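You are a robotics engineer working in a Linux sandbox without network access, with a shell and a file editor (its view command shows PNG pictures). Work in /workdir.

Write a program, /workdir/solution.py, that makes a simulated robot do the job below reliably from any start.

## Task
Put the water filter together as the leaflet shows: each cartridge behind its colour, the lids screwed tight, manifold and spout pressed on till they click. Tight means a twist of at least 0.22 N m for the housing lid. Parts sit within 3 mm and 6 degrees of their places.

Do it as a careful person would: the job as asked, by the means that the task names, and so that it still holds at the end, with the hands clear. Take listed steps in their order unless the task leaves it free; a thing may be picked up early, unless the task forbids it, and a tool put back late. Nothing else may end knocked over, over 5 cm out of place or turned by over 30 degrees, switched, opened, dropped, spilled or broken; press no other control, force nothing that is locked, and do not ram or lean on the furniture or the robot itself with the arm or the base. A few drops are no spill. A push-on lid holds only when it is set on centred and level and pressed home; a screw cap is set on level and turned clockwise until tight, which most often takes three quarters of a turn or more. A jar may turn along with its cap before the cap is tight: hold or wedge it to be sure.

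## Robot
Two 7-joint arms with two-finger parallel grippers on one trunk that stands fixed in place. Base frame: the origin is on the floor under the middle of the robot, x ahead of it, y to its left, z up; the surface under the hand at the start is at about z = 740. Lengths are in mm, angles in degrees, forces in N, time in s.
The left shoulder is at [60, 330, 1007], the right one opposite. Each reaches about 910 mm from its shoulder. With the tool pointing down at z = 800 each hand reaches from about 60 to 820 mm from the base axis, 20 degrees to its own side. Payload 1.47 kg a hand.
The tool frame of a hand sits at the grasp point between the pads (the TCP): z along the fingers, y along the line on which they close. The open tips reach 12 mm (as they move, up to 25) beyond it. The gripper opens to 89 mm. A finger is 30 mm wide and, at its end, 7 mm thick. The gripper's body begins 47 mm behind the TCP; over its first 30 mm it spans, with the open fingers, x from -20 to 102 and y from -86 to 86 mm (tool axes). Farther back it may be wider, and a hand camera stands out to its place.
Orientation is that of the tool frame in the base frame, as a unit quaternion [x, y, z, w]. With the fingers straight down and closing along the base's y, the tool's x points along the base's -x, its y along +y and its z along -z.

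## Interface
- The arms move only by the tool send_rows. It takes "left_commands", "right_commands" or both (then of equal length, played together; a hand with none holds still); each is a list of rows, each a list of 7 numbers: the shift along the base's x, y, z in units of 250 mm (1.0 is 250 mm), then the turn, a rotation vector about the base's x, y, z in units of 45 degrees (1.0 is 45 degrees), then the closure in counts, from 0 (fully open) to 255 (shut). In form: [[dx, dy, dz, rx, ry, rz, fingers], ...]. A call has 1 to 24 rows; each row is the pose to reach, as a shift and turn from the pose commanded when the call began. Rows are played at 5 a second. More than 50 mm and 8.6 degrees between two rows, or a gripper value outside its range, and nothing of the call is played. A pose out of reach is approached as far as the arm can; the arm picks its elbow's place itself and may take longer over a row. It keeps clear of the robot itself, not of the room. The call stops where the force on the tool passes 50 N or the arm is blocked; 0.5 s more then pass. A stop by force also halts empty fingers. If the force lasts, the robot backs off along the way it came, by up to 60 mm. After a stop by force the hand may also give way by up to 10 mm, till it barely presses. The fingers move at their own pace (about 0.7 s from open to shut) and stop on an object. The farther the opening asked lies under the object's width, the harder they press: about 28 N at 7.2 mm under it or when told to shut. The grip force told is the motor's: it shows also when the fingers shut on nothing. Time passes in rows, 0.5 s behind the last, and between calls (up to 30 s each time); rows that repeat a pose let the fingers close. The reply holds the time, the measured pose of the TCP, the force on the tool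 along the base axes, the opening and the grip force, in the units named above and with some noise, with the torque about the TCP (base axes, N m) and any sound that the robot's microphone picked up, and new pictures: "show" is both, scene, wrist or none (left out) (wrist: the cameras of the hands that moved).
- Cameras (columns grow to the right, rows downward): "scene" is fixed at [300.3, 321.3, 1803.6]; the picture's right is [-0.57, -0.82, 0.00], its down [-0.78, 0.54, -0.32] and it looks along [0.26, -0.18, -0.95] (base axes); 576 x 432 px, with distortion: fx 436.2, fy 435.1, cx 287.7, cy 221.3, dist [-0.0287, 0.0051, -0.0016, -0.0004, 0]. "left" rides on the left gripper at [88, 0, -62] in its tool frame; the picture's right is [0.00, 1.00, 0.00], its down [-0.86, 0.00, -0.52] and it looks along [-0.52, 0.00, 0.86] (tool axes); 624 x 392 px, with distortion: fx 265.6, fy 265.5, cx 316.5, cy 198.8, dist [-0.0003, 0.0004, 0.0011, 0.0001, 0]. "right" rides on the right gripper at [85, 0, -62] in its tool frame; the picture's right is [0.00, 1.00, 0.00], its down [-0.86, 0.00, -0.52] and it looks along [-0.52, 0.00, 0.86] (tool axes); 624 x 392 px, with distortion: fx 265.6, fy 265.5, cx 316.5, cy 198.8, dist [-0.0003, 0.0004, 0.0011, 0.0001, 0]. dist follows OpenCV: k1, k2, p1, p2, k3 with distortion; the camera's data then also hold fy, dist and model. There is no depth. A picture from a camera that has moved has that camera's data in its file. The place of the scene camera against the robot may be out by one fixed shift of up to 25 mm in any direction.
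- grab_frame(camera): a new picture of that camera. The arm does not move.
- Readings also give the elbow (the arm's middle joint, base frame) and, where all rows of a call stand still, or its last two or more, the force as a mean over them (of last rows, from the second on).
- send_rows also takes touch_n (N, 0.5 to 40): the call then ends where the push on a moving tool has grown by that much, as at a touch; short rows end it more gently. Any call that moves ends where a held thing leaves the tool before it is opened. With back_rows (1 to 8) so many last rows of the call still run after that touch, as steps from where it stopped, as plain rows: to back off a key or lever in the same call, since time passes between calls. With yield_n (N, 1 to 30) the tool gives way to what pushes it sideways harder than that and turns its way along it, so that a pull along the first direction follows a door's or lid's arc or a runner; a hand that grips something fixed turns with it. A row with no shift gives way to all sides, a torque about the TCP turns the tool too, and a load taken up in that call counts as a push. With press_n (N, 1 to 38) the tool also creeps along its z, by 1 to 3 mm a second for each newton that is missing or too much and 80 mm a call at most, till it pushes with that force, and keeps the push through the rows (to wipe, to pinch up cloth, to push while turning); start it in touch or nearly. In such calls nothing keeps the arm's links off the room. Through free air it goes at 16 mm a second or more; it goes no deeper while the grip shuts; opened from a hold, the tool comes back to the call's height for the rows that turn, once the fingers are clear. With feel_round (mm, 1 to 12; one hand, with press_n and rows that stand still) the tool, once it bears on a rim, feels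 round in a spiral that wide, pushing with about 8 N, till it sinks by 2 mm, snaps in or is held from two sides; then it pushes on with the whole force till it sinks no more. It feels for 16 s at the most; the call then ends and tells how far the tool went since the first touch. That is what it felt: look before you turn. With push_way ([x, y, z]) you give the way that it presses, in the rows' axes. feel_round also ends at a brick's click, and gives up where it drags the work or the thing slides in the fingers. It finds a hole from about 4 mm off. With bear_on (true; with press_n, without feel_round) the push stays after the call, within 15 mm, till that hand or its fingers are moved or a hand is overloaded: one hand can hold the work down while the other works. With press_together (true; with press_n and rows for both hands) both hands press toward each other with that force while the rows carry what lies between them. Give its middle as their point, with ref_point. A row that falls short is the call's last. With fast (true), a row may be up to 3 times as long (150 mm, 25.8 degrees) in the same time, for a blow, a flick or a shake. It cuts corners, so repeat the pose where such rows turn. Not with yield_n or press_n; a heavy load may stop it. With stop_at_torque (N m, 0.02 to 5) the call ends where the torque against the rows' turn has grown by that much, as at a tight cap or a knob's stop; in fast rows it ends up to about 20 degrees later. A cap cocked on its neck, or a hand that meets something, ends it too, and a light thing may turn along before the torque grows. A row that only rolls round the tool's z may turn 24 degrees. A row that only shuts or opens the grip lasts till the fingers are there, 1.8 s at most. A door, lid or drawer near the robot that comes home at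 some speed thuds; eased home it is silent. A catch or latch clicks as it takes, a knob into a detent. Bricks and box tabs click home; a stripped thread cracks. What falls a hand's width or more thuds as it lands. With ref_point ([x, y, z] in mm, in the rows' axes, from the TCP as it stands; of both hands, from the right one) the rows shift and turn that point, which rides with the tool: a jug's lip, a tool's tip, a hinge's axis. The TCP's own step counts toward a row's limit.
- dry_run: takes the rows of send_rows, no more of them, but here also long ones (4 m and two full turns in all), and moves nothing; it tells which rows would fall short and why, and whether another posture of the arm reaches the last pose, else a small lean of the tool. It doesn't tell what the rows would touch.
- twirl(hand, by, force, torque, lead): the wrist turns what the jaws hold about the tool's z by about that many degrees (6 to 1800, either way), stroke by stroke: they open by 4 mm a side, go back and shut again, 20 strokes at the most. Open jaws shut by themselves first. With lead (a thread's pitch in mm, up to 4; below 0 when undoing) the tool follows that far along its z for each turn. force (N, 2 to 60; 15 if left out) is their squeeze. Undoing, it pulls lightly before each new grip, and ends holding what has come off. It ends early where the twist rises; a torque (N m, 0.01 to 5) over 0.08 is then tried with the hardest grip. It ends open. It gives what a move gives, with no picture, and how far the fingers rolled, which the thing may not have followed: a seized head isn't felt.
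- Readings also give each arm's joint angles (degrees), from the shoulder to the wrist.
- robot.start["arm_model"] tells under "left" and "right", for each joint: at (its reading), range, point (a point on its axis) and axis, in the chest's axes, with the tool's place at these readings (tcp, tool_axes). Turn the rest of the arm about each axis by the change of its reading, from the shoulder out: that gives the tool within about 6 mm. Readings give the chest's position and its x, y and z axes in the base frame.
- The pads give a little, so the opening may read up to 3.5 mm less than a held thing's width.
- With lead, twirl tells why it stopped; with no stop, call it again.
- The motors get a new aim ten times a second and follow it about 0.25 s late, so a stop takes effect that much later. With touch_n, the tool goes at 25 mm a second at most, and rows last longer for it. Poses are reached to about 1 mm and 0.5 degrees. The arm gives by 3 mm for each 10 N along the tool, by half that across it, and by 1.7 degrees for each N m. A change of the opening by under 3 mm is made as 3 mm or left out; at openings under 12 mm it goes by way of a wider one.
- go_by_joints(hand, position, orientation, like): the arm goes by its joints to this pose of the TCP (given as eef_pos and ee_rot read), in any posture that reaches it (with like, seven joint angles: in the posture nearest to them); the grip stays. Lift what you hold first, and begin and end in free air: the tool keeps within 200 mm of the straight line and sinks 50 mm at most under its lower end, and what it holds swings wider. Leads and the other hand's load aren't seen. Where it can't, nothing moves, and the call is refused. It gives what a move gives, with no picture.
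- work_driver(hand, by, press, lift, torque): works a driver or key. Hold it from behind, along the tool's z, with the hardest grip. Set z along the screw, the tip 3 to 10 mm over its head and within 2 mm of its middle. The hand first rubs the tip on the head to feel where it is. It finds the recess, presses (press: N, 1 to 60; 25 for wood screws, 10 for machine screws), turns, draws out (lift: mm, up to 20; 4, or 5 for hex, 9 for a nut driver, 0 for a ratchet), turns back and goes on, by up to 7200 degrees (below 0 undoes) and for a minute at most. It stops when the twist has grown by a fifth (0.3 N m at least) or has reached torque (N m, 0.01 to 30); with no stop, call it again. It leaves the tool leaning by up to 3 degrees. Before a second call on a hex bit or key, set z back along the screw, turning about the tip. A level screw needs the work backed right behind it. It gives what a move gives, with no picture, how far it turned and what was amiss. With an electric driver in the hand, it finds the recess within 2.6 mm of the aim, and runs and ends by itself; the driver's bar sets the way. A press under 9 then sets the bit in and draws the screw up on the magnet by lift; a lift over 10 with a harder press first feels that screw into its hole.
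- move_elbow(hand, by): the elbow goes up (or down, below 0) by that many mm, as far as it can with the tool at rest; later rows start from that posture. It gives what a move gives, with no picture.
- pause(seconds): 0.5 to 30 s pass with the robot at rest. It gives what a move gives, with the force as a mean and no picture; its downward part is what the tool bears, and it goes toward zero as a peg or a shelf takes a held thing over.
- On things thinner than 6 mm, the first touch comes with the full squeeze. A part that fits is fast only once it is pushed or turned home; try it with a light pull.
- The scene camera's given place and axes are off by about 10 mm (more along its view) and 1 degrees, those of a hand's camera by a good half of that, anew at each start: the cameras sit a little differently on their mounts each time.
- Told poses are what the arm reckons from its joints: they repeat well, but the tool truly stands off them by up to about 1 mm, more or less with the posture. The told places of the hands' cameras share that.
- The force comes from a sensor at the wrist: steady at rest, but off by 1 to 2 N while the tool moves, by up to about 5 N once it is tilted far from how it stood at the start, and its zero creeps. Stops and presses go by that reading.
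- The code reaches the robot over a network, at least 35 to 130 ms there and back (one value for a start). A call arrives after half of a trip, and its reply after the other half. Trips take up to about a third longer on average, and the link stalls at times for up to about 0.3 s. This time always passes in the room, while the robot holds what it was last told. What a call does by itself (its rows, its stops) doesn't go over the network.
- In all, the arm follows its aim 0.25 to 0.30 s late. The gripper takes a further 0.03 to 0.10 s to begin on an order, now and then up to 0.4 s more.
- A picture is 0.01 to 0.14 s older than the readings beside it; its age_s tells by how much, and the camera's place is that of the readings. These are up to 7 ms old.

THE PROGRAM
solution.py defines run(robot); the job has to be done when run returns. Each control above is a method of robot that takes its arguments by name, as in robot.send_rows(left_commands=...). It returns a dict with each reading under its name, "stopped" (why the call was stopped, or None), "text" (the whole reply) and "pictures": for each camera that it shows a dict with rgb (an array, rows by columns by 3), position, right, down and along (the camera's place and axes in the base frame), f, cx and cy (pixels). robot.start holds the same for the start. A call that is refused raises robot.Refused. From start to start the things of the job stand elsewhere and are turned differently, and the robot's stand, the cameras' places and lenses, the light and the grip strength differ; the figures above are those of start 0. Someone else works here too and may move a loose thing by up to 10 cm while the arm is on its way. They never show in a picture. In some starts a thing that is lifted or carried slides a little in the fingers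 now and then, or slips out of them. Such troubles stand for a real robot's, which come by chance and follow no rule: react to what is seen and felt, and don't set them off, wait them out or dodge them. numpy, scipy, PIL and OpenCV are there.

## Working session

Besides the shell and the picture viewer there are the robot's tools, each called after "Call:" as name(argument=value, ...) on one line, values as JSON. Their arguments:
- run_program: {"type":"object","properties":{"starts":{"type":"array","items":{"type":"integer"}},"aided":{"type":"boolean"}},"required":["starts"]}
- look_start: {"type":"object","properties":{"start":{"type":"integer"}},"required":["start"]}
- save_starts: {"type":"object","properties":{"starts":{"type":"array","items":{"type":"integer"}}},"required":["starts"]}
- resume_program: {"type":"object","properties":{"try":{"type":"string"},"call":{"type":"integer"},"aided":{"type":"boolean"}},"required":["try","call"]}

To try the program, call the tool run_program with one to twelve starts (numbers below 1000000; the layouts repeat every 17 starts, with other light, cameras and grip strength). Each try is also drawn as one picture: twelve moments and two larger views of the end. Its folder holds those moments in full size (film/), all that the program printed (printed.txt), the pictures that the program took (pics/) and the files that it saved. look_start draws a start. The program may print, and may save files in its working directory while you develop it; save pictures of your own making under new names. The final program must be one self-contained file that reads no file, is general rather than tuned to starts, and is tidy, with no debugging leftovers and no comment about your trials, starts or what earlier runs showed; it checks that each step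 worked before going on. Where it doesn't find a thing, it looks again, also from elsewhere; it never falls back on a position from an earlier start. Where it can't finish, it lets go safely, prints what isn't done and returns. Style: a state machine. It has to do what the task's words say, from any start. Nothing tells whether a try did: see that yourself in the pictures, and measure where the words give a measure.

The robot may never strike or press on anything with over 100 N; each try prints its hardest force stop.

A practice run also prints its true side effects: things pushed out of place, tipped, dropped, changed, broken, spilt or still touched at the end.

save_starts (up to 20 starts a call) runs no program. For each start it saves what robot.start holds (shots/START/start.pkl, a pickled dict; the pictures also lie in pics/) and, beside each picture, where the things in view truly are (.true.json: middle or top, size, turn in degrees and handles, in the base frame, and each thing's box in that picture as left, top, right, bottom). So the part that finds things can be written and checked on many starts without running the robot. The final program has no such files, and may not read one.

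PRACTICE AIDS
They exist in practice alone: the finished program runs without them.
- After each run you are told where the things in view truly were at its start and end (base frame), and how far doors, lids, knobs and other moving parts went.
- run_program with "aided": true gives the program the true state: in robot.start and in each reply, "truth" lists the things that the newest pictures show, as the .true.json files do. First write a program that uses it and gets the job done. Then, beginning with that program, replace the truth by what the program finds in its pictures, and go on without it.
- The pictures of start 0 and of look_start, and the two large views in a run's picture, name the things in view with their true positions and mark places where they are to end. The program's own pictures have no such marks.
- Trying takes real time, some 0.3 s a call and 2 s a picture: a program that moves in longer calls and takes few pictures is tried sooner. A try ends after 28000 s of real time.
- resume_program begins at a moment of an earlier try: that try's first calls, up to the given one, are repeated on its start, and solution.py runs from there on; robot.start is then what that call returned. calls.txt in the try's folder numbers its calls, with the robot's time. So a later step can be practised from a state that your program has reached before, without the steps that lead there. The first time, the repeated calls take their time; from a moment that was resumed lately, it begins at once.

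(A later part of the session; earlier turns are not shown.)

```bash
cd /workdir && cat src/f_job.py
```

```text
from src.e_plan import *  # dev


# ---------------------------------------------------------------------------------------------
# The job
# ---------------------------------------------------------------------------------------------

LOOKOUT_HEIGHT = 1070.0
LOOKOUTS = {'left': ((430, 330), (520, 520), (430, 110), (600, 330), (360, 560), (600, 100)),
            'right': ((480, -130), (400, -330), (450, 60), (600, -280))}
CLOSE_LOOKS = ((90, TWISTS[0]), (90, 110), (130, 210), (170, 300))
LID_TORQUE = 0.32
MOST_SETBACKS = 16
ASIDES = 1.3 * np.array([0 * X, 0 * X, X, -X, Y, -Y, X + Y, -X - Y, X - Y, Y - X])


class Step:
    """One part to be put at one place of the base."""

    def __init__(self, part, x, spin=0.0):
        self.part, self.x, self.spin = part, x, spin
        self.setbacks, self.fast, self.done = 0, False, False

    def __str__(self):
        return self.part.name + (f' on housing {SLOTS.index(self.x) + 1}' if self.x in SLOTS else '')

    def place(self, base, height, spin=0.0):
        return base @ Pose([self.x, AXIS_Y, height], turn(Z * (self.spin + spin)))


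class Job:
    """A state machine: each state is a method that returns the next one."""

    def __init__(self, robot):
        readings = dict(robot.start)
        self.left, self.right = Arm(robot, 'left', readings), Arm(robot, 'right', readings)
        self.arm, self.parked = self.left, set()
        self.cartridges = [Cartridge(colour) for colour in ('white', 'black', 'orange')]
        self.ring, self.lid, self.manifold, self.spout = Ring(), Lid(), Manifold(), Spout()
        self.steps = ([Step(cartridge, x) for cartridge, x in zip(self.cartridges, SLOTS)]
                      + [Step(part, x) for part in (self.ring, self.lid) for x in SLOTS]
                      + [Step(self.manifold, RISER_X - 115), Step(self.spout, RISER_X, -90)])
        self.step = self.steps[0]
        self.bases = {}             # the base's pose as each arm sees it
        self.leaflet = None         # where the room that is left to the leaflet begins
        self.trays = {}             # the trays' poses, by the arm on whose side they stand
        self.loose = {step.part: [] for step in self.steps}
        self.views = []             # the latest pictures of the part to be picked
        self.chosen = None          # that part's pose
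        self.held = None            # its pose in the tool while it is in the fingers
        self.shunned = []           # grips that have failed on it
        self.misses = 0             # how often it has met a rim since it was picked
        self.lost_at = None         # where it was last, if it has gone astray

    def run(self):
        setbacks = (self.recover, self.drag, self.put_down, self.lift_off, self.level_ring, self.regrip)
        state = self.survey
        while state != self.finish:
            self.step.setbacks += state in setbacks
            try:
                state = state() if self.step.setbacks < MOST_SETBACKS else self.finish
            except Trouble as trouble:
                print(f'{self.step}: {trouble}')
                state = self.recover
        self.finish()

    # ----- what is known of the table -----

    @property
    def part(self):
        return self.step.part

    @property
    def base(self):
        return self.bases.get(self.arm) or next(iter(self.bases.values()))

    @property
    def pads(self):
        """The place in the tool about which a held part may tip."""
        return Pose(Z * (tip_length(self.part.width) - 6))

    def furniture(self):
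        """Obstacles other than the loose parts."""
        blocks = base_blocks(self.base)
        for arm, tray in self.trays.items():
            blocks += tray_blocks(tray, rails=arm is self.left)
        for step in self.steps:
            if step.done:
                blocks += part_blocks(step.part, step.place(self.base, step.part.home))
        return blocks

    def obstacles(self, but=None):
        blocks = self.furniture() + leaflet_blocks(self.leaflet)
        for part, poses in self.loose.items():
            for pose in poses:
                if pose is not but:
                    blocks += part_blocks(part, pose)
        return blocks

    def grounded(self, part, pose):
        """A fitted pose, set right on what carries the part."""
        if part is not self.ring:
            height = ground(self.furniture(), pose.p[None])[0]
            stands = part is not self.spout and pose.tilt < 5 and abs(height - pose.p[2]) < 10
            return pose.at_height(height) if stands else pose
        if pose.tilt < 3.5:
            pose = Pose(pose.p)
        wall = pose @ spots(circle([0, 0, 0], part.radius, 64))
        above = np.min(wall[:, 2] - 2.5 - ground(self.furniture(), wall, 0.5))
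        return pose + Z * -np.clip(above, -3, 3)

    def area(self, middle, radius):
        """A square of the table, short of the leaflet, as a function that gives a grid of any step."""
        def grid(step):
            points = level_grid(np.array([middle[0], middle[1], 0.0]), radius, step).reshape(-1, 3)
            x, y, _ = (self.leaflet.inverse() @ points).T
            return points[(y < np.where(np.abs(x) < 215, 0, 200)) & (y > -440) & (np.abs(x) < 660)]
        return grid

    def screens(self):
        """The corners of the tall things that may hide a fallen part."""
        housings = [self.base @ spots(*(circle([x, AXIS_Y, z], 25, 8) for z in (60, NECK_TOP))) for x in SLOTS]
        return housings + [step.place(self.base, step.part.home) @ step.part.skin for step in self.steps if step.done]

    def note(self, part, views, middle, radius, fallen=False):
        """Looks for a part in some pictures, and keeps what is found in place of older sightings."""
        area = self.area(middle, radius)
        for view, screen in itertools.product(views, self.screens() if fallen else ()):
            view.hide(view.camera.inverse() @ screen)
        guesses = self.holder_poses(fallen) if part is self.spout else part.search(views, area)
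        found = part.locate(views, guesses)
        if fallen:
            found += [pose for pose in part.fallen.locate(views, part.fallen.search(views, area))
                      if all(part.gap(pose, other) > 30 for other in found)]
            del found[1 + sum(step.part is part for step in self.steps):]
        found = [self.grounded(part, pose) for pose in found]
        self.loose[part] = found + [pose for pose in self.loose[part]
                                    if all(part.gap(pose, new) > 30 for new in found)]
        return found

    def holder_poses(self, fallen):
        """How the spout may stand in its holder, into which it may also have fallen back."""
        if self.right not in self.trays:
            return []
        turns = itertools.product((0, 12), range(0, 360, 10)) if fallen else [(0, 0)]
        return [self.trays[self.right] @ self.spout.holder @ Pose(Z * z, turn(Z * yaw)) for z, yaw in turns]

    def note_tray(self, views):
        """Finds the tray on the working arm's side of the base."""
        tray = Tray()
        middle = self.base @ [-310 * self.arm.side, 0, 0]
        for pose in tray.locate(views, tray.search(views, self.area(middle, 170)))[:1]:
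            quarters = round((bearing(self.base.R[:, 0]) - bearing(pose.R[:, 0])) / 90)
            self.trays[self.arm] = pose @ Pose(R=turn(Z * 90 * quarters))

    # ----- getting about -----

    def check_hold(self):
        if self.held and self.arm.opening < 2:
            self.held, self.lost_at = None, self.arm.pose @ self.held @ self.part.centre
            raise Trouble('it slipped out of the fingers')

    def arrive(self, unstopped, goal):
        self.check_hold()
        if not unstopped or norm(self.arm.pose.p - goal.p) > 12:
            raise Trouble('the arm did not get through')

    def go(self, goal):
        self.arrive(self.arm.go(goal), goal)

    def hand_points(self):
        """Points all over the hand and what it holds, in the tool frame."""
        if not self.held:
            return gripper_points(round(self.arm.width))
        return np.vstack([gripper_points(round(self.part.width)), self.held @ self.part.skin])

    def clear_heights(self, tools):
        """For each tool pose, the least height at which the hand and its load are over all that is near."""
        if not self.bases:
            return np.full(len(tools), 1000.0)
        blocks, points = self.obstacles(), self.hand_points()
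        margin, gap = (22, 14) if self.held else (35, 25)
        return np.array([tool.p[2] + gap + np.max(ground(blocks, tool @ points, margin) - (tool @ points)[:, 2])
                         for tool in tools])

    def travel(self, goal):
        """Goes to a pose over whatever stands in the way; a load is carried no higher than need be."""
        arm, stride = self.arm, 30 if self.held else 40
        line = [arm.within_reach(tool) for tool in arm.way_to(goal, stride)]
        heights = self.clear_heights(line)
        if self.held:
            heights = np.maximum(heights, min(line[0].p[2], goal.p[2]))
        else:
            heights = np.maximum(heights.max(), [tool.p[2] for tool in line])
        heights = np.minimum(np.maximum.accumulate(heights), np.maximum.accumulate(heights[::-1])[::-1])
        way = [arm.pose]

        def add(tool):
            count = math.ceil(max(norm(tool.p - way[-1].p) / 45, 1))
            way.extend(Pose(p, tool.R) for p in np.linspace(way[-1].p, tool.p, count + 1)[1:])

        for k, (tool, next_tool) in enumerate(itertools.pairwise(line)):
            height = max(heights[k], heights[k + 1]) if self.held else heights[k]
            if abs(height - way[-1].p[2]) > 8 and (self.held or k == 0):
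                add(arm.within_reach(tool.at_height(height)))
                add(way[-1])
            add(arm.within_reach(next_tool.at_height(height if self.held else heights[k + 1])))
        if norm(way[-1].p - goal.p) > 8:
            add(way[-1])
        add(goal)
        self.arrive(arm.follow(way), goal)

    def hover(self, point, twist=TWISTS[0]):
        return self.arm.within_reach(Pose(point, attitude(self.arm.yaw_for(twist, np.array(point)))))

    def park(self, arm):
        if arm not in self.parked:
            self.arm = arm
            self.travel(self.hover([330, 500 * arm.side, LOOKOUT_HEIGHT], 60))
            self.parked.add(arm)

    def use(self, arm):
        """Makes an arm the working one, with the other out of its way."""
        self.park(self.right if arm is self.left else self.left)
        self.parked.discard(arm)
        self.arm = arm
        if arm.wound:
            self.travel(self.hover([520, 330 * arm.side, LOOKOUT_HEIGHT], 60))
            arm.unwind()

    def nearest_arm(self, point):
        return self.left if point[1] > 0 else self.right

    def look_out(self, place):
        self.arm.width = FULLY_OPEN
        self.travel(self.hover([*place, LOOKOUT_HEIGHT]))
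        return look(self.arm)

    def facing_labels(self, point):
        """The yaw at which the camera stands most nearly on the side of the labels."""
        twist = wrap(self.arm.side * (bearing(self.base.R[:, 1]) - self.arm.azimuth(point)))
        return self.arm.yaw_for(max(twist, TWISTS[0] + 2), point)

    def over(self, tool):
        """A pose raised, if need be, till the hand is clear of everything."""
        return self.arm.within_reach(tool.at_height(max(tool.p[2], *self.clear_heights([tool]))))

    def note_base(self, view):
        """Measures the base anew, by the parts that the next one is set on or else by the labels."""
        below = {self.manifold: self.lid, self.spout: self.manifold}.get(self.part)
        feet = [step.place(Pose(), below.home).p for step in self.steps if step.part is below]

        def supports(eye):
            return np.vstack([below.outline(eye - foot) + np.r_[foot, 0, 0, 0] for foot in feet])

        def attempts():
            if feet:
                yield self.base, supports, below.signal
            yield self.base, label_outline, 'rgb'
            for guess in spot_base(view, self.base.p, 250):
                yield guess, label_outline, 'rgb'

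        for guess, outline, signal in attempts():
            base, quality = refine(guess, (4, 4, 0, 0, 0, 1), outline, [view], signal=signal)
            if quality > 0.6:
                if norm(base.p - self.base.p) > 5:
                    self.bases = dict.fromkeys(self.bases, base)
                self.bases[self.arm] = base
                return True
        return False

    def look_at_base(self):
        """Takes a picture in which the base is measured: from here, or else from before its labels."""
        for aside in (None, 0, -110, 110):
            if aside is not None:
                point = self.base @ [22 + aside, -135 if self.part is self.manifold else -50, 200]
                yaw = yaw_and_lean(self.arm.pose.R)[0] if self.part is self.manifold else self.facing_labels(point)
                self.travel(self.over(Pose(point, attitude(yaw))))
            view = look(self.arm)
            if self.note_base(view):
                return view
        raise Trouble('the base is not to be seen')

    # ----- planning -----

    def placing_tool(self, arm, held, height):
        """The handiest tool pose that holds the part over its place, or None."""
        options, facing = [], bearing(self.bases[arm].R[:, 1])
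        lean = norm(swing(held.R[:, 2], -Z))
        if lean > MOST_LEAN + 2 or held.inverse().p[2] < self.part.lowest_grip:
            return None
        for spin in range(0, 360, 10) if self.part.round else (0,):
            tool = self.step.place(self.bases[arm], height, spin) @ held.inverse()
            if in_range(arm, tool):
                cost = abs(wrap(yaw_and_lean(tool.R)[0] - facing)) + 3 * max(0, 15 - arm.spare_reach(tool))
                options.append((cost, spin, tool))
        points = gripper_points(self.part.gape)
        points = points[points[:, 2] < -20]
        for _, _, tool in sorted(options):
            if lean < 20 or room(self.obstacles(), (tool + Z * (self.part.seat - height)) @ points) > 8:
                return tool
        return None

    def plan_grip(self, arm, pose):
        """The best grip on the part for an arm, as (cost, tool pose); None if there is none."""
        part = self.part
        if part is self.lid and arm.spare_reach(Pose(self.step.place(self.base, 150).p, DOWN)) < 0:
            return None
        blocks = np.array(self.obstacles(but=pose))
        gaps = side_gaps(blocks, pose.p[None])[0]
        blocks = blocks[gaps <= max(170 if pose.tilt < 40 else 400, gaps.min())]
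        points = gripper_points(part.gape)
        options = []
        for tool, cost in part.grips(pose, arm, blocks):
            if in_range(arm, tool) and arm.spare_reach(tool + Z * part.lift) >= 0:
                cost += 0.02 * arm.twist(tool) + 0.2 * max(0, 25 - arm.spare_reach(tool))
                cost += 25 * sum(norm(tool.p - old.p) < 12 and abs(tool.R[:, 1] @ old.R[:, 1]) > 0.8
< truncated lines 318-491 >
...   tool = Pose(top, attitude(yaw, lean)) @ Pose(Z * -tip_length(0))
            if in_range(arm, tool + Z * 35) and in_range(arm, tool + way):
                gap = min(room(blocks, tool @ hand), room(blocks, tool @ hand + way), 12)
                options.append((norm(lean) / 10 + norm(top - pose @ part.centre) / 20 - gap, len(options), gap, tool))
        if not options or min(options)[2] < 2:
            raise Trouble('there is no way to grip it')
        tool = min(options)[3]
        arm.set_width(0)
        self.travel(tool + Z * 35)
        arm.lower(tool + Z * -8, 2.5)
        arm.go(arm.pose + way, 3, press_n=4, push_way=[0, 0, -1])
        self.go(arm.pose + Z * 35)
        self.loose[part].remove(pose)
        self.loose[part].insert(0, pose + way / 2)
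        return self.find

    def above(self, tool, pose):
        """A gripping pose, raised till the fingers are over the part."""
        top = max(block[6] for block in part_blocks(self.part, pose))
        return self.arm.within_reach(tool + Z * (top + 12 - np.min((tool @ gripper_points(self.part.gape))[:, 2])))

    def grasp(self, tool, pose):
        """Closes the fingers on the part; gives the force that the wrist felt before."""
        arm, part = self.arm, self.part
        arm.set_width(part.gape)
        arm.settle(self.above(tool, pose))
        unloaded = arm.force
        if part is self.ring:
            arm.settle(tool + tool.R[:, 2] * -9)
            missing = arm.lower(tool + tool.R[:, 2] * 1.5, 2, 1.2) - 1.5
        else:
            missing = arm.lower(tool, 3, 4)
        if missing > 2.5:
            raise Trouble('the fingers met something on their way down')
        arm.set_width(0)
        if not part.is_gripped(arm.opening):
            raise Trouble('the fingers did not close on it')
        self.held = self.centred(arm.pose.inverse() @ pose)
        return unloaded

    def centred(self, held):
        """Where a part is in the tool once the fingers have drawn it between them."""
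        if self.part is self.ring:
            return held + Y * (np.sign(held.p[1]) * 23.5 - held.p[1])
        squared = Pose(held.p, turn(swing(held.R[:, 2], unit(held.R[:, 2] * [1, 0, 1]))) @ held.R)
        if self.part is self.manifold:
            squared.R = turn(swing(squared.R[:, 0], unit(squared.R[:, 0] * [1, 0, 1]))) @ squared.R
        return squared + Y * -held.p[1]

    def measure_hold(self, view):
        """Sees how the part sits in the fingers; it is taken to have slid only where that fits clearly better."""
        part, pads = self.part, self.pads
        camera = self.arm.camera.inverse()
        outline = part.held_outline if norm(swing(self.held.R[:, 2], -Z)) < 30 else part.fallen_outline

        def fitted(held, slack):
            def moved(x):
                return pads.nudged(x) @ pads.inverse() @ held
            x, quality = fit(lambda x, _: camera @ moved(x), slack, outline, [view], (8, 5, 3, 2), part.signal)
            return quality, moved(x)

        quality, held = fitted(self.held, part.slack)
        if quality < 0.8:
            for slide, angle in itertools.product(range(0, 21, 4), (0, -8, 8)):
                slid = pads.nudged(np.r_[-slide * self.held.R[:, 2], 0, angle, 0]) @ pads.inverse() @ self.held
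                option = fitted(slid, np.maximum(part.slack, (1, 0, 3, 0, 5 if angle else 0, 0)))
                if option[0] - 0.12 - 0.01 * abs(angle) > quality:
                    quality, held = option[0] - 0.12 - 0.01 * abs(angle), option[1]
        if part is self.ring or norm(held.p - self.held.p) > 1.6:
            self.held = held
        return quality

    def align(self):
        """Brings the part just over its place, by a picture that shows both."""
        arm, part = self.arm, self.part
        if part is self.ring and (self.measure_hold(look(arm)) < 0.3 or norm(swing(self.held.R[:, 2], -Z)) > 12):
            return self.put_down
        if not self.placing_tool(arm, self.held, part.entry + 14):
            return self.put_down
        tool = self.over_place()
        for _ in range(4):
            self.travel(tool + self.base.R @ part.lookout)
            view = self.look_at_base()
            if part is not self.spout:
                self.measure_hold(view)
            tool, last = self.over_place(), tool
            if norm(tool.p - last.p) < 4:
                break
        self.travel(tool + Z * part.lookout[2])
        arm.settle(tool + ASIDES[self.misses % len(ASIDES)] + Z * (part.lookout[2] - 4), self.held.p)
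        self.check_hold()
        return self.set_on

    def over_place(self):
        tool = self.placing_tool(self.arm, self.held, self.part.entry + 14)
        if not tool:
            raise Trouble('its place is out of reach')
        return tool

    def free_places(self):
        """Roomy places within easy reach, the best first."""
        blocks = np.array(self.obstacles())
        tall = blocks[blocks[:, 6] > TRAY_FLOOR]
        places = [tray @ [x, y, TRAY_FLOOR - TABLE] for tray in self.trays.values()
                  for x, y in itertools.product(range(-90, 91, 30), repeat=2)]
        places += [self.base @ [x, 115, 0] for x in range(-120, 121, 30)]

        def worth(place):
            return (min(side_gaps(tall, place[None]).min(), 70) - 0.02 * norm(place - self.arm.pose.p)
                    + min(0, self.arm.spare_reach(Pose(place + Z * 60, DOWN)) - 30))

        return sorted(places, key=worth, reverse=True)[:40]

    def parking_tool(self):
        """A tool pose that stands the part on a free place, or else lays it there with its top toward the arm."""
        arm, part, blocks = self.arm, self.part, np.array(self.obstacles())
        skin, hand = self.held @ part.skin, gripper_points(part.gape)
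        axis = DOWN @ self.held.R[:, 2]
        righting = swing(axis, Z)
        tilt = norm(righting)
        leans = sorted({min(tilt, MOST_LEAN), *range(-MOST_LEAN, MOST_LEAN + 1, 4)},
                       key=lambda lean: abs(tilt - lean) - 90 if abs(tilt - lean) < part.topples else
                       abs(tilt - lean - 90))
        places = self.free_places()
        for fall, lean in itertools.product((5, 25), leans):
            R = turn(unit(righting) * lean) @ DOWN
            lowest, lowest_of_hand = (skin @ R[2]).min(), (hand @ R[2]).min()
            for place in places if lowest < lowest_of_hand + fall else ():
                stands = abs(tilt - lean) < part.topples
                best_yaw = arm.yaw_for(90, place) if stands else arm.azimuth(place) + 180 - bearing(axis)
                for yaw in sorted(range(-180, 180, 30), key=abs):
                    tool = Pose(R=turn(Z * (best_yaw + yaw)) @ R)
                    tool += place - (tool @ self.held @ part.centre) * [1, 1, 0] - Z * min(lowest, lowest_of_hand)
                    if in_range(arm, tool + Z * 30) and room(blocks, tool @ np.vstack([hand, skin])) > 8:
                        return tool
        raise Trouble('there is no place to put it down')

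    def put_down(self):
        """Puts the part down on a free place, to grip it anew."""
        tool = self.parking_tool()
        self.travel(tool + Z * 22)
        self.arm.lower(tool + Z * -5, 2)
        self.check_hold()
        self.loose[self.part].insert(0, self.grounded(self.part, self.arm.pose @ self.held))
        self.let_go()
        self.shunned = []
        return self.find

    def let_go(self):
        self.arm.set_width(self.part.gape)
        self.held = None
        self.go(self.arm.within_reach(self.arm.pose + Z * 30))

    def height_held(self):
        """The height of the held part's foot above the table."""
        return (self.arm.pose @ self.held.p)[2] - TABLE

    def set_on(self):
        """Lowers the part onto its place by feel."""
        arm, part = self.arm, self.part
        seat = arm.pose + Z * (part.seat - self.height_held())
        if part is self.ring:
            arm.lower(seat + Z * -2, 2, 1.5)
            self.check_hold()
            return self.release
        arm.lower(seat + Z * max(part.entry - part.seat - 10, -2), 3)
        self.check_hold()
        if part is self.spout and self.height_held() > part.seat + part.drop:
            return self.feel_in
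        if self.height_held() < part.entry - 2.5:
            arm.lower(arm.pose.at_height(seat.p[2] - 2), 6, 4)
        self.check_hold()
        return self.lift_off if self.height_held() > part.seat + part.drop else self.fastening()

    def feel_in(self):
        """Feels for the spout's socket; where that is found tells how the spout has tipped in the fingers."""
        arm = self.arm
        rim = self.height_held()
        arm.stay(3, press_n=8, feel_round=6, push_way=[0, 0, -1])
        if self.height_held() < rim - 2:
            place = self.step.place(self.base, self.height_held())
            aside = (arm.pose.inverse() @ place.p - self.held.p)[0]
            if abs(aside) > 2:
                tipped = Pose(R=turn(Y * math.degrees(aside / (self.held.p[2] - self.pads.p[2]))))
                self.held = self.pads @ tipped @ self.pads.inverse() @ self.held
                arm.go(Pose(arm.pose @ self.held.p, place.R) @ self.held.inverse(), 2)
        return self.press

    def fastening(self):
        return {self.lid: self.screw, self.manifold: self.press, self.spout: self.press}.get(self.part, self.release)

    def lift_off(self):
        """Lifts a part that has not gone home, to try again a little to the side, unless it is held there."""
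        self.misses += 1
        free = self.arm.go(self.arm.pose + Z * (self.part.entry + 14 - self.height_held()), 3, touch_n=7)
        self.check_hold()
        if not free:
            return self.fastening()
        return self.align if self.misses < 5 else self.put_down

    def release(self):
        self.let_go()
        return self.check

    def screw(self):
        """Turns the lid till it is tight; one that is held askew is first gripped anew."""
        arm = self.arm
        if norm(yaw_and_lean(arm.pose.R)[1]) > 1.5 or norm(self.held.p[:2]) > 1.5:
            return self.release
        self.held = None
        reply = arm.command('twirl', hand=arm.name, by=1100, force=25, torque=LID_TORQUE, lead=3)
        self.step.fast = 'torque asked' in str(reply['stopped'])
        return self.release

    def press(self):
        self.arm.press()
        self.check_hold()
        self.step.fast = self.arm.clicked
        return self.release if self.step.fast else self.lift_off

    def sight_in_place(self):
        """The part's pose on or just over its place, as seen from both sides; None if it is not there."""
        arm, part = self.arm, self.part
        arm.width = FULLY_OPEN
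        point = self.step.place(self.base, part.home + max(part.height + 55, 100)).p
        tool = Pose(point, attitude(self.facing_labels(point)))
        near = np.array([-55, 100, 0] if part is self.ring else [0, 50, 0])
        for shift in (near, np.array([-25, 75, -10]), np.array([15, 30, -25])):
            views = []
            for side in (1, -1):
                self.travel(self.over(tool @ Pose(shift * [1, side, 1])))
                views.append(look(arm))
            self.note_base(views[-1])
            home = self.step.place(self.base, part.home)
            spread = (2, 2, 2, 2, 2, 0 if part.round else 2)
            pose, quality = max((refine(guess, spread, part.seated_outline, views, signal=part.signal)
                                 for guess in part.landings(home)), key=lambda fitted: fitted[1])
            self.quality = quality  # dev
            if quality > 0.38 and agreement(views, part.mark[0], (pose @ part.mark[1])[None])[0] > 0.4:
                return pose
        return None

    def check(self):
        """Looks whether the part is home, and chooses the remedy if it is not."""
        part, step = self.part, self.step
        self.chosen = self.sight_in_place()
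        home = step.place(self.base, part.home).p
        if not self.chosen:
            self.lost_at = home
            raise Trouble('it is not in its place')
        if self.chosen.p[2] > home[2] + 3.5 or self.chosen.tilt > 6:
            return self.level_ring if part is self.ring else self.regrip
        if not step.fast and self.fastening() != self.release:
            return self.regrip
        step.done = True
        return self.next_step

    def regrip(self):
        """Takes hold of a part that stands on its place but is not yet fast."""
        pose = Pose(self.chosen.p, self.step.place(self.base, 0).R)
        grips = [(cost + 0.02 * self.arm.twist(tool), k, tool)
                 for k, (tool, cost) in enumerate(self.part.top_grips(pose)) if in_range(self.arm, tool)]
        if not grips:
            raise Trouble('there is no way to grip it')
        tool = min(grips)[2]
        self.travel(self.above(tool, pose))
        self.grasp(tool, pose)
        return self.lift_off if self.fastening() == self.release else self.fastening()

    def level_ring(self):
        """Levers a ring that hangs on the neck level by pressing its high side down and outward."""
        arm, ring = self.arm, self.chosen
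        axis = self.step.place(self.base, NECK_TOP).p
        high = bearing(-ring.R[:, 2]) if ring.tilt > 6 else bearing(axis - ring.p)
        tools = [Pose(axis + Z * tip_length(41), attitude(high + angle)) for angle in (90, -90)]
        tool = min(tools, key=lambda tool: abs(arm.twist(tool) - 120))
        arm.set_width(41)
        self.travel(tool + Z * 28)
        arm.settle(tool + Z * 11)
        arm.lower(tool, 5, 1)
        arm.set_width(49)
        arm.lower(tool + Z * -12, 5, 1.5)
        self.go(tool + Z * 28)
        return self.check

    def recover(self):
        """Frees the hand, so that the step can be tried again."""
        if not self.held:
            self.arm.set_width(max(self.arm.width, self.part.gape))
        self.arm.go(self.arm.within_reach(self.arm.pose + Z * 40), 5, touch_n=8)
        self.check_hold()
        if self.held:
            return self.put_down
        if len(self.bases) < 2:
            return self.survey
        return self.find if self.lost_at is None else self.seek

    def finish(self):
        """Sets down whatever is still held, takes the hands away and reports."""
        if self.held:
            with contextlib.suppress(Trouble):
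                self.put_down()
        if self.held:
            with contextlib.suppress(Trouble):
                self.arm.lower(self.arm.pose.at_height(TABLE + 30), 3, 4)
                self.let_go()
        for arm in (self.arm, self.left, self.right):
            with contextlib.suppress(Trouble):
                self.park(arm)
        undone = [str(step) for step in self.steps if not step.done]
        print('Not done: ' + ', '.join(undone) if undone else 'The water filter is put together.')


def run(robot):
    Job(robot).run()
```

```bash
cd /workdir && sed -n 310,500p src/f_job.py
```

```text
        gaps = side_gaps(blocks, pose.p[None])[0]
        blocks = blocks[gaps <= max(170 if pose.tilt < 40 else 400, gaps.min())]
        points = gripper_points(part.gape)
        options = []
        for tool, cost in part.grips(pose, arm, blocks):
            if in_range(arm, tool) and arm.spare_reach(tool + Z * part.lift) >= 0:
                cost += 0.02 * arm.twist(tool) + 0.2 * max(0, 25 - arm.spare_reach(tool))
                cost += 25 * sum(norm(tool.p - old.p) < 12 and abs(tool.R[:, 1] @ old.R[:, 1]) > 0.8
                                 for old in self.shunned)
                options.append((cost, len(options), tool))
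        best = None
        for cost, _, tool in sorted(options):
            if best and cost >= best[0]:
                break
            gap = room(blocks, tool @ points)
            cost += 2 * max(0, 10 - gap)
            if gap > 1.5:
                if part is not self.ring and not self.placing_tool(arm, tool.inverse() @ pose, part.entry + 12):
                    cost += 100
                best = (cost, tool) if not best or cost < best[0] else best
        return best

    # ----- states -----

    def survey(self):
        """Finds the base, calibrates both hand cameras on it and sees what lies around it."""
        views = []
        for arm, parts in ((self.right, (self.lid, self.manifold, self.spout)),
                           (self.left, (*self.cartridges, self.ring))):
            self.use(arm)
            if arm not in self.bases:
                self.bases[arm] = self.calibrate()
            views += [self.look_out((self.base @ [-x * arm.side, y, 0])[:2]) for x, y in ((260, -170), (430, -110))]
            self.leaflet = Leaflet.centred(self.leaflet, views)
            self.note_tray(views[-2:])
            for view, part in itertools.product(views[-2:], parts):
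                self.note(part, [view], self.base @ [-250 * arm.side, 0, 0], 380)
        return self.next_step

    def calibrate(self):
        arm = self.arm
        rough = list(self.bases.values())
        for place in sorted(LOOKOUTS[arm.name], key=lambda place: abs(place[1] - 100)):
            rough = rough or spot_base(self.look_out(place), [550, place[1]], 400)
        if not rough:
            raise Trouble('the base is not to be seen')
        point, ahead = rough[0] @ [22, LABEL_Y, 200], bearing(rough[0].R[:, 1])
        front = arm.yaw_for(max(wrap(arm.side * (ahead - arm.azimuth(point))), TWISTS[0]), point)
        views = []
        for yaw, rise, lean in ((front, 80, 0), (front, -5, 22), (front, 0, 0),
                                (ahead + 90 * arm.side, 0, 0), (ahead + 275 * arm.side, 0, 0)):
            tool = Pose(point + Z * rise - heading(yaw) * (25 + 2.5 * lean), attitude(yaw, -lean * heading(yaw + 90)))
            self.go(arm.within_reach(tool))
            views.append(look(arm))
        base, quality = calibrate(arm, views, rough[0])
        if quality < 0.45:
            raise Trouble('the camera could not be calibrated')
        behind = (base @ (np.arange(110, 300, 3)[:, None] * Y)) * [1, 1, 0]
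        leaflet = Leaflet()
        found = leaflet.locate(views, leaflet.search(views, lambda _: behind))
        self.leaflet = found[0] if found else self.leaflet or base @ Pose(160 * Y)
        return base

    def next_step(self):
        for step in self.steps:
            if not step.done:
                self.step, self.shunned = step, []
                return self.find
        return self.finish

    def find(self):
        """Chooses a part and an arm for it, and looks at the part from close by."""
        likeliest = self.loose[self.part][:sum(step.part is self.part and not step.done for step in self.steps)]
        plans = [(plan[0] + 0.05 * norm(pose.p - arm.shoulder), k, arm, pose) for k, (arm, pose) in
                 enumerate(itertools.product((self.left, self.right), likeliest))
                 if (plan := self.plan_grip(arm, pose))]
        if plans:
            _, _, arm, pose = min(plans)
        elif likeliest:
            pose = likeliest[0]
            arm = self.nearest_arm(pose.p)
        else:
            return self.sweep
        self.use(arm)
        arm.width, part = FULLY_OPEN, self.part
        self.loose[part].remove(pose)
        self.views = []
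        upright = part.aspect(pose) is part
        for k, tool in enumerate(self.close_looks(pose), 1):
            self.travel(self.over(tool))
            self.views.append(look(arm))
            last = k == len(CLOSE_LOOKS)
            if last or upright and k >= part.looks:
                for new in self.note(part, self.views, pose @ part.centre, 140, fallen=last):
                    if part.gap(new, pose) < 30:
                        self.chosen = new
                        return self.find if upright and part.aspect(new) is not part else self.pick
        raise Trouble('it is not where it was seen')

    def close_looks(self, pose):
        """Tool poses from which to see the part; a fallen one is seen from both ends and both sides."""
        arm, part = self.arm, self.part
        top = np.array([*(pose @ part.centre)[:2], max(block[6] for block in part_blocks(part, pose))])
        if part.aspect(pose) is part:
            return [self.hover(top + Z * rise, twist + 7 * (self.step.setbacks % 4)) for rise, twist in CLOSE_LOOKS]
        first = arm.twist(Pose(top, attitude(bearing(pose.R[:, 2])))) % 90
        return [self.hover(top + Z * 110 - 70 * heading(arm.yaw_for(twist, top)), twist)
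                for twist in np.clip(first + 90 * np.arange(4), *TWISTS)]

    def seek(self):
        """Looks from all round for a part that has gone astray."""
        point, self.lost_at = self.lost_at, None
        if norm((point - self.step.place(self.base, 0).p)[:2]) < 45 and self.sight_in_place():
            return self.check
        self.use(self.nearest_arm(point))
        self.arm.width = FULLY_OPEN
        views = []
        for twist in (30, 120, 210, 300):
            self.travel(self.over(self.hover([*point[:2], 980], twist)))
            views.append(look(self.arm))
        self.note(self.part, views, point, 250, fallen=True)
        return self.find

    def sweep(self):
        """Looks all over the table for the part."""
        first = self.left if self.part in (*self.cartridges, self.ring) else self.right
        for arm in (first, self.right if first is self.left else self.left):
            self.use(arm)
            views = []
            for x, y in LOOKOUTS[arm.name]:
                views.append(self.look_out((x - 25 * (self.step.setbacks % 3), y)))
                self.note(self.part, views[-1:], [x + 120, y], 380)
            self.note_tray(views)
            self.note(self.part, views, [600, 300 * arm.side], 420, fallen=True)
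            if self.loose[self.part]:
                return self.find
        self.step.setbacks += 3
        raise Trouble('it is nowhere to be seen')

    def pick(self):
        """Grips the chosen part, after a last look from just above, and lifts it."""
        arm, part, pose = self.arm, self.part, self.chosen
        plan = self.plan_grip(arm, pose)
        if not plan:
            return self.drag
        tool, aspect = plan[1], part.aspect(pose)
        self.travel(self.above(tool, pose))
        view = look(arm)
        if aspect.refine(pose, [view], (1, 1, 1, 1, 1, 1))[1] < 0.85 * aspect.good_fit:
            raise Trouble('it is not where it was seen')
        grip = pose.inverse() @ tool
        pose = self.grounded(part, aspect.refine(pose, self.views + [view])[0])
        tool = pose @ grip if part is not self.ring and aspect is part else Pose((pose @ grip).p, tool.R)
        self.shunned.append(tool)
        unloaded = self.grasp(tool, pose)
        self.misses, arm.clicked, start = 0, False, arm.pose
        for rise, stride in ((8, 3), (30, 4), (part.lift, 40)):
            arm.go(start + Z * rise, stride)
            if (unloaded - arm.force)[2] > 3.5:
                arm.go(start, 4)
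                self.let_go()
                raise Trouble('something came up with it')
        self.loose[part].remove(self.chosen)
        self.check_hold()
        return self.align

    def drag(self):
        """Draws a part that is too hemmed in to be gripped toward free room, under the tips of the shut fingers."""
        arm, part, pose = self.arm, self.part, self.chosen
        blocks, skin, hand = np.array(self.obstacles(but=pose)), pose @ part.skin, gripper_points(0)
        skin[:, 2] = max(skin[:, 2].min(), TABLE) + 8

        def worth(way):
            return (sum(room(blocks, skin + way * share) for share in (0.2, 0.5, 0.8))
                    + min(0, arm.spare_reach(Pose(pose.p + way, DOWN)) - 30) / 2)

        way = max((50 * heading(angle) for angle in range(0, 360, 15)), key=worth)
        tops = pose @ part.bulk[:, :3] + part.bulk[:, 3:] * unit(Z - 0.5 * unit(way))
        leans = [0 * X] + [lean * heading(angle) for lean in (20, 40) for angle in range(0, 360, 60)]
        options = []
        for top, yaw, lean in itertools.product(tops[::1 + len(tops) // 5], range(0, 360, 30), leans):
            tool = Pose(top, attitude(yaw, lean)) @ Pose(Z * -tip_length(0))
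            if in_range(arm, tool + Z * 35) and in_range(arm, tool + way):
                gap = min(room(blocks, tool @ hand), room(blocks, tool @ hand + way), 12)
                options.append((norm(lean) / 10 + norm(top - pose @ part.centre) / 20 - gap, len(options), gap, tool))
        if not options or min(options)[2] < 2:
            raise Trouble('there is no way to grip it')
        tool = min(options)[3]
        arm.set_width(0)
        self.travel(tool + Z * 35)
        arm.lower(tool + Z * -8, 2.5)
```

```bash
cd /workdir && cat src/e_plan.py src/c_base.py src/a_motion.py
```

```text
from src.d_parts import *  # dev


# ---------------------------------------------------------------------------------------------
# Keeping clear
# ---------------------------------------------------------------------------------------------
# An obstacle is an upright block with rounded corners: x, y, yaw, half length, half width, radius, top.

def block(pose, x, y, half_length, half_width, top, radius=0.0):
    return [*(pose @ [x, y, 0])[:2], bearing(pose.R[:, 0]), half_length, half_width, radius, top]


def tray_blocks(tray, rails):
    blocks = [block(tray, 0, 0, 133, 133, TRAY_FLOOR)]
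    for side in (133, -133):
        blocks += [block(tray, side, 0, 2, 135, TRAY_RIM), block(tray, 0, side, 135, 2, TRAY_RIM)]
    if rails:
        blocks += [block(tray, 0, y, 114, 2.5, TRAY_FLOOR + 8) for y in (-35, -75)]
    return blocks


def base_blocks(base):
    return ([block(base, 0, -2, 146, 56, TABLE + 34), block(base, RISER_X, AXIS_Y, 0, 0, TABLE + 157, 7)]
            + [block(base, x, AXIS_Y, 0, 0, TABLE + NECK_TOP, 30) for x in SLOTS])


def leaflet_blocks(leaflet):
    return [block(leaflet, 0, 96 + 0.36 * (top - 30), 222, 100, TABLE + top) for top in range(30, 271, 30)]


def part_blocks(part, pose):
    return [[x, y, 0, 0, 0, radius, z + 1.15 * radius]
            for (x, y, z), radius in zip(pose @ part.bulk[:, :3], part.bulk[:, 3])]


def room(blocks, points):
    """How far the points stay beside all blocks that reach up to them."""
    points = points[points[:, 2] < max(block[6] for block in blocks)]
    if not len(points):
        return 50.0
    if points[:, 2].min() < TABLE - 0.3:
        return 0.0
    high = np.array(blocks)[:, 6] > points[:, 2:] + 0.3
    return float(np.where(high, side_gaps(blocks, points), 50.0).min())


@functools.lru_cache
def gripper_points(opening):
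    """Points all over the gripper, in the tool frame."""
    points = []
    for k, piece in enumerate(gripper_pieces(opening)):
        for a, b in itertools.combinations(piece, 2):
            points.append(np.linspace(a, b, 2 + int(norm(a - b) / (4 if k in (0, 3) else 12 if k < 9 else 30))))
    return np.unique(np.vstack(points).round(1), axis=0)


def in_range(arm, tool):
    return arm.spare_reach(tool) >= 0 and TWISTS[0] - 0.5 <= arm.twist(tool) <= TWISTS[1]
from src.b_vision import *  # dev


# ---------------------------------------------------------------------------------------------
# The base: x runs toward the riser, y away from the labels
# ---------------------------------------------------------------------------------------------

SLOTS = (-105.0, -20.0, 65.0)
AXIS_Y, RISER_X = 7.0, 125.0
LABEL_Y, LABEL_Z = -33.15, 30.4
NECK_TOP, FLANGE_TOP = 112.0, 96.0


def label_outline(eye=None):
    """The black and the orange bar."""
    parts = []
    for x in SLOTS[1:]:
        for sign in (1, -1):
            y = LABEL_Y + 4.78 * sign
            parts.append(line([x - 30, y, LABEL_Z], [x + 30, y, LABEL_Z], 10))
            parts.append(circle([x + 30.65 * sign, LABEL_Y, LABEL_Z], 4.78, 5, 90 - 90 * sign, 25))
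    return np.vstack(parts)


def bare_base_outline(eye):
    parts = [label_outline()]
    for x in SLOTS:
        middle = np.array([x, AXIS_Y, NECK_TOP])
        parts += [circle(middle, 19.55, 28), circle(middle, 23.45, 14, bearing(middle - eye), 70)]
    return np.vstack(parts)


def spot_base(view, around, radius):
    """Rough poses of the base: wherever a black and an orange bar lie in line on something pale."""
    step = 1.5
    grid = level_grid(np.array([around[0], around[1], TABLE + LABEL_Z]), radius, step)
    plan = view.sample(view.rgb, view.project(grid))
    blue = plan[..., 2]
    ground = cv2.morphologyEx(blue, cv2.MORPH_CLOSE, cv2.getStructuringElement(cv2.MORPH_ELLIPSE, (13, 13)))
    marks = cv2.morphologyEx((blue < 0.62 * ground).astype(np.uint8), cv2.MORPH_OPEN, np.ones((3, 3)))
    count, labels, stats, _ = cv2.connectedComponentsWithStats(marks)
    bars = []
    for k in range(1, count):
        if 350 < stats[k, cv2.CC_STAT_AREA] * step ** 2 < 1200:
            points = grid[labels == k]
            spreads, axes = np.linalg.eigh(np.cov(points.T))
            if 16 < math.sqrt(spreads[2]) < 25 and spreads[1] < 20:
                colour = plan[labels == k].mean(0)
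                bars.append((points.mean(0), axes[:, 2], colour[0] / colour[2]))
    poses = []
    for (black, a, dull), (orange, b, bright) in itertools.permutations(bars, 2):
        way = unit(orange - black)
        if 74 < norm(orange - black) < 96 and min(abs(way @ a), abs(way @ b)) > 0.98 and bright > 1.6 * dull:
            labels = Pose((black + orange) / 2, turn(Z * bearing(way)))
            poses.append(labels @ Pose([-np.mean(SLOTS[1:]), -LABEL_Y, -LABEL_Z]))
    return poses


def calibrate(arm, views, base):
    """Finds how the hand's camera really sits, and the base, from several views of the base."""
    edges = []
    for view in views:
        for rough in spot_base(view, base.p, 220)[:1]:
            pose, quality = refine(rough, (6, 6, 15, 0, 0, 2), label_outline, [view])
            if quality > 0.6:
                points = label_outline()[:, :3]
                edges.append((view, points, view.project(pose @ points)))
    if len(edges) < 3:
        raise Trouble('the base is not seen well enough')
    spread = np.array([20, 20, 0, 0, 0, 3, 10, 10, 10, 0.7, 0.7, 0.7])
    camera = arm.camera

    def placing(x, view):
        return (view.tool @ camera.nudged(x[6:])).inverse() @ base.nudged(x[:6])

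    def misses(y):
        return np.concatenate([(view.pixels(placing(y * spread, view) @ points) - at).ravel() / 5
                               for view, points, at in edges] + [y])

    x = least_squares(misses, np.zeros(12), loss='soft_l1').x * spread
    base, camera = base.nudged(x[:6]), camera.nudged(x[6:])
    x, quality = fit(placing, spread / 2, bare_base_outline, views, (3, 2, 1.5, 1.5))
    base, arm.camera = base.nudged(x[:6]), camera.nudged(x[6:])
    plate = base @ [(x, y, LABEL_Z) for x in range(-55, 100, 5) for y in (-25, -52)]
    arm.white = np.median(np.vstack([view.sample(view.rgb, view.project(plate)) for view in views]), 0)
    for view in views:
        del view.maps
    return base, quality
"""Puts the water filter together: cartridges, sealing rings, lids, manifold, spout.

Lengths are in mm, angles in degrees, forces in N. Every part's own frame has its origin in the
middle of its foot and z along its axis.
"""
import collections
import contextlib
import functools
import itertools
import math

import cv2
import numpy as np
from scipy.optimize import least_squares
from scipy.spatial.transform import Rotation

TABLE = 740.0
X, Y, Z = np.eye(3)


class Trouble(Exception):
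    """A step did not work."""


# ---------------------------------------------------------------------------------------------
# Geometry
# ---------------------------------------------------------------------------------------------

def norm(v):
    return float(np.linalg.norm(v))


def unit(v):
    return np.asarray(v, float) / max(norm(v), 1e-9)


def turn(vector):
    """Rotation matrix of a rotation vector in degrees."""
    return cv2.Rodrigues(np.radians(np.asarray(vector, float)))[0]


def turn_vector(matrix):
    return Rotation.from_matrix(matrix).as_rotvec(degrees=True)


def swing(a, b):
    """Rotation vector of the shortest turn from direction a to direction b."""
    axis = np.cross(a, b)
    return unit(axis) * math.degrees(math.atan2(norm(axis), np.dot(a, b)))


def bearing(v):
    return math.degrees(math.atan2(v[1], v[0]))


def heading(angle):
    return np.array([math.cos(math.radians(angle)), math.sin(math.radians(angle)), 0.0])


def wrap(angle):
    return (angle + 180) % 360 - 180


class Pose:
    """A rigid placement; `a @ b` chains two of them, `a @ points` carries points."""

    def __init__(self, p=(0, 0, 0), R=np.eye(3)):
        self.p, self.R = np.array(p, float), R

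    def __matmul__(self, other):
        if isinstance(other, Pose):
            return Pose(self @ other.p, self.R @ other.R)
        return np.asarray(other, float) @ self.R.T + self.p

    def __add__(self, shift):
        return Pose(self.p + shift, self.R)

    def inverse(self):
        return Pose(-self.p @ self.R, self.R.T)

    def nudged(self, step):
        """Shifted by step[:3] and turned about its origin by step[3:], in the outer axes."""
        return Pose(self.p + step[:3], turn(step[3:]) @ self.R)

    def at_height(self, z):
        return Pose([self.p[0], self.p[1], z], self.R)

    @property
    def tilt(self):
        return norm(swing(Z, self.R[:, 2]))


DOWN = np.diag([-1.0, 1.0, -1.0])


def attitude(yaw, lean=(0, 0, 0)):
    """The tool pointing down, turned by yaw and then leaned by a level rotation vector."""
    return turn(lean) @ turn(Z * yaw) @ DOWN


def yaw_and_lean(R):
    lean = swing(Z, -R[:, 2])
    return bearing(turn(-lean) @ -R[:, 0]), lean


# ---------------------------------------------------------------------------------------------
# The robot
# ---------------------------------------------------------------------------------------------

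FULLY_OPEN = 88.7
CAMERA = Pose([87, 0, -62], turn(Y * -31.15) @ turn(Z * 90))
TWISTS = (28, 322)


def tip_length(opening):
    """How far the finger tips stand beyond the TCP."""
    return float(np.interp(opening, [0, 5.4, 18.7, 33.3, 47.3, 61.2, 74.8, 88.7],
                           [23.7, 24.3, 24.4, 24.1, 22.7, 20.3, 16.8, 11.6]))


class Arm:
    """One arm with its gripper and its camera.

    Its twist is the tool's yaw as the wrist feels it: counted from the line that leads away from
    the shoulder, in the sense in which the last joint has room.
    """

    def __init__(self, robot, name, readings):
        self.robot, self.name, self.readings = robot, name, readings
        self.side = 1 if name == 'left' else -1
        self.shoulder = np.array([60.0, 330.0 * self.side, 1007.0])
        self.width = FULLY_OPEN
        self.camera = CAMERA
        self.white = np.full(3, 160, np.float32)
        self.clicked = False

    def read(self, what):
        return self.readings[f'{self.name}_{what}']

    @property
    def pose(self):
        return Pose(self.read('eef_pos'), Rotation.from_quat(self.read('ee_rot')).as_matrix())

    @property
    def opening(self):
        return self.read('opening')

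    @property
    def force(self):
        return np.array(self.read('ft_force'), float)

    def azimuth(self, point):
        return bearing(point - self.shoulder)

    def yaw_for(self, twist, point):
        return self.azimuth(point) + self.side * twist

    def twist(self, pose):
        return self.side * (yaw_and_lean(pose.R)[0] - self.azimuth(pose.p)) % 360

    def spare_reach(self, pose):
        """How much farther the wrist could stretch than this pose asks."""
        axis = pose.R[:, 2]
        flange = pose.p - 247 * axis - self.shoulder
        wrist = flange - 76 * unit(flange - axis * np.dot(flange, axis))
        return 648 - norm(wrist)

    def within_reach(self, pose):
        """The pose, drawn toward the shoulder as far as need be."""
        inward = -heading(self.azimuth(pose.p))
        for _ in range(80):
            if self.spare_reach(pose) >= 0:
                break
            pose = pose + inward * 5
        return pose

    def command(self, control, **options):
        try:
            reply = getattr(self.robot, control)(**options)
        except self.robot.Refused as refusal:
            raise Trouble(f'the robot refused a move ({refusal})') from refusal
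        self.readings.update(reply)
        self.clicked |= any(sound in str(reply.get('heard')) for sound in ('snap', 'click'))
        return reply

    def send(self, steps, **options):
        """Plays (shift, turn vector) steps, all counted from the pose last commanded."""
        count = int(np.clip(round((FULLY_OPEN - self.width) / 0.347), 0, 255))
        rows = [[float(x) for x in (*np.divide(shift, 250), *np.divide(angle, 45))] + [count]
                for shift, angle in steps]
        return self.command('send_rows', **{f'{self.name}_commands': rows}, **options)

    def stay(self, rows=1, **options):
        return self.send([(np.zeros(3), np.zeros(3))] * rows, **options)

    def set_width(self, width):
        self.width = width
        self.stay(2)

    def way_to(self, goal, stride):
        """Poses in a straight line from here to a goal, with the wrist rolling the way it has room."""
        start = self.pose
        (yaw, lean), (_, last_lean) = yaw_and_lean(start.R), yaw_and_lean(goal.R)
        twist = self.twist(start)
        twist += 360 * round((self.read('joint angles')[6] + 165 - twist) / 360)
        last_twist = (self.twist(goal) + 10) % 360 - 10
        roll = self.side * (last_twist - twist) + self.azimuth(goal.p) - self.azimuth(start.p)
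        count = math.ceil(max(norm(goal.p - start.p) / stride,
                              math.hypot(roll, norm(last_lean - lean)) / 7.5, 1))
        return [Pose(start.p + (goal.p - start.p) * share,
                     attitude(yaw + roll * share, lean + (last_lean - lean) * share))
                for share in np.arange(count + 1) / count]

    def follow(self, way, **options):
        """Moves through poses, the first being the present one; tells whether nothing stopped it."""
        for first in range(0, len(way) - 1, 22):
            start, *leg = way[first:first + 23]
            steps = [(pose.p - start.p, turn_vector(pose.R @ start.R.T)) for pose in leg]
            if self.send(steps, **options)['stopped']:
                return False
        return True

    def go(self, goal, stride=40.0, **options):
        return self.follow(self.way_to(goal, stride), **options)

    @property
    def wound(self):
        """Whether the elbow has crept round the arm, which would run the shoulder into its stop."""
        return abs(self.read('joint angles')[2]) > 30

    def unwind(self):
        pose, roll = self.pose, self.read('joint angles')[6]
        with contextlib.suppress(Trouble):
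            self.command('go_by_joints', hand=self.name, position=pose.p.tolist(),
                         orientation=Rotation.from_matrix(pose.R).as_quat().tolist(),
                         like=[-self.azimuth(pose.p), 0, 0, 100, 0, 80, roll])

    def settle(self, goal, point=np.zeros(3)):
        """Moves to a pose until a point that rides with the tool is closely in its place."""
        for _ in range(4):
            self.go(goal)
            if norm(self.pose @ point - goal @ point) < 0.4:
                break

    def lower(self, goal, force, stride=2.0):
        """Feels its way to a pose; gives the distance that was left when it met something."""
        for _ in range(3):
            before = self.pose.p
            if self.go(goal, stride, touch_n=force) or norm(self.pose.p - before) < 0.7:
                break
        return norm(goal.p - self.pose.p)

    def press(self):
        """Pushes down until something clicks, steering against side forces; then eases off."""
        start, rest = self.pose.p, self.force
        inward = -heading(self.azimuth(start))
        pushed = np.zeros(3)
        for _ in range(24):
            force = self.force - rest
            if self.clicked or norm(force) > 44 or start[2] - self.pose.p[2] > 12:
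                break
            step = force * [0.4, 0.4, 0] + 0.43 * inward - 3 * Z
            pushed += step
            if self.send([(step, np.zeros(3))] * 2)['stopped']:
                return
        self.send([(self.pose.p - start - pushed, np.zeros(3))] * 2)
```

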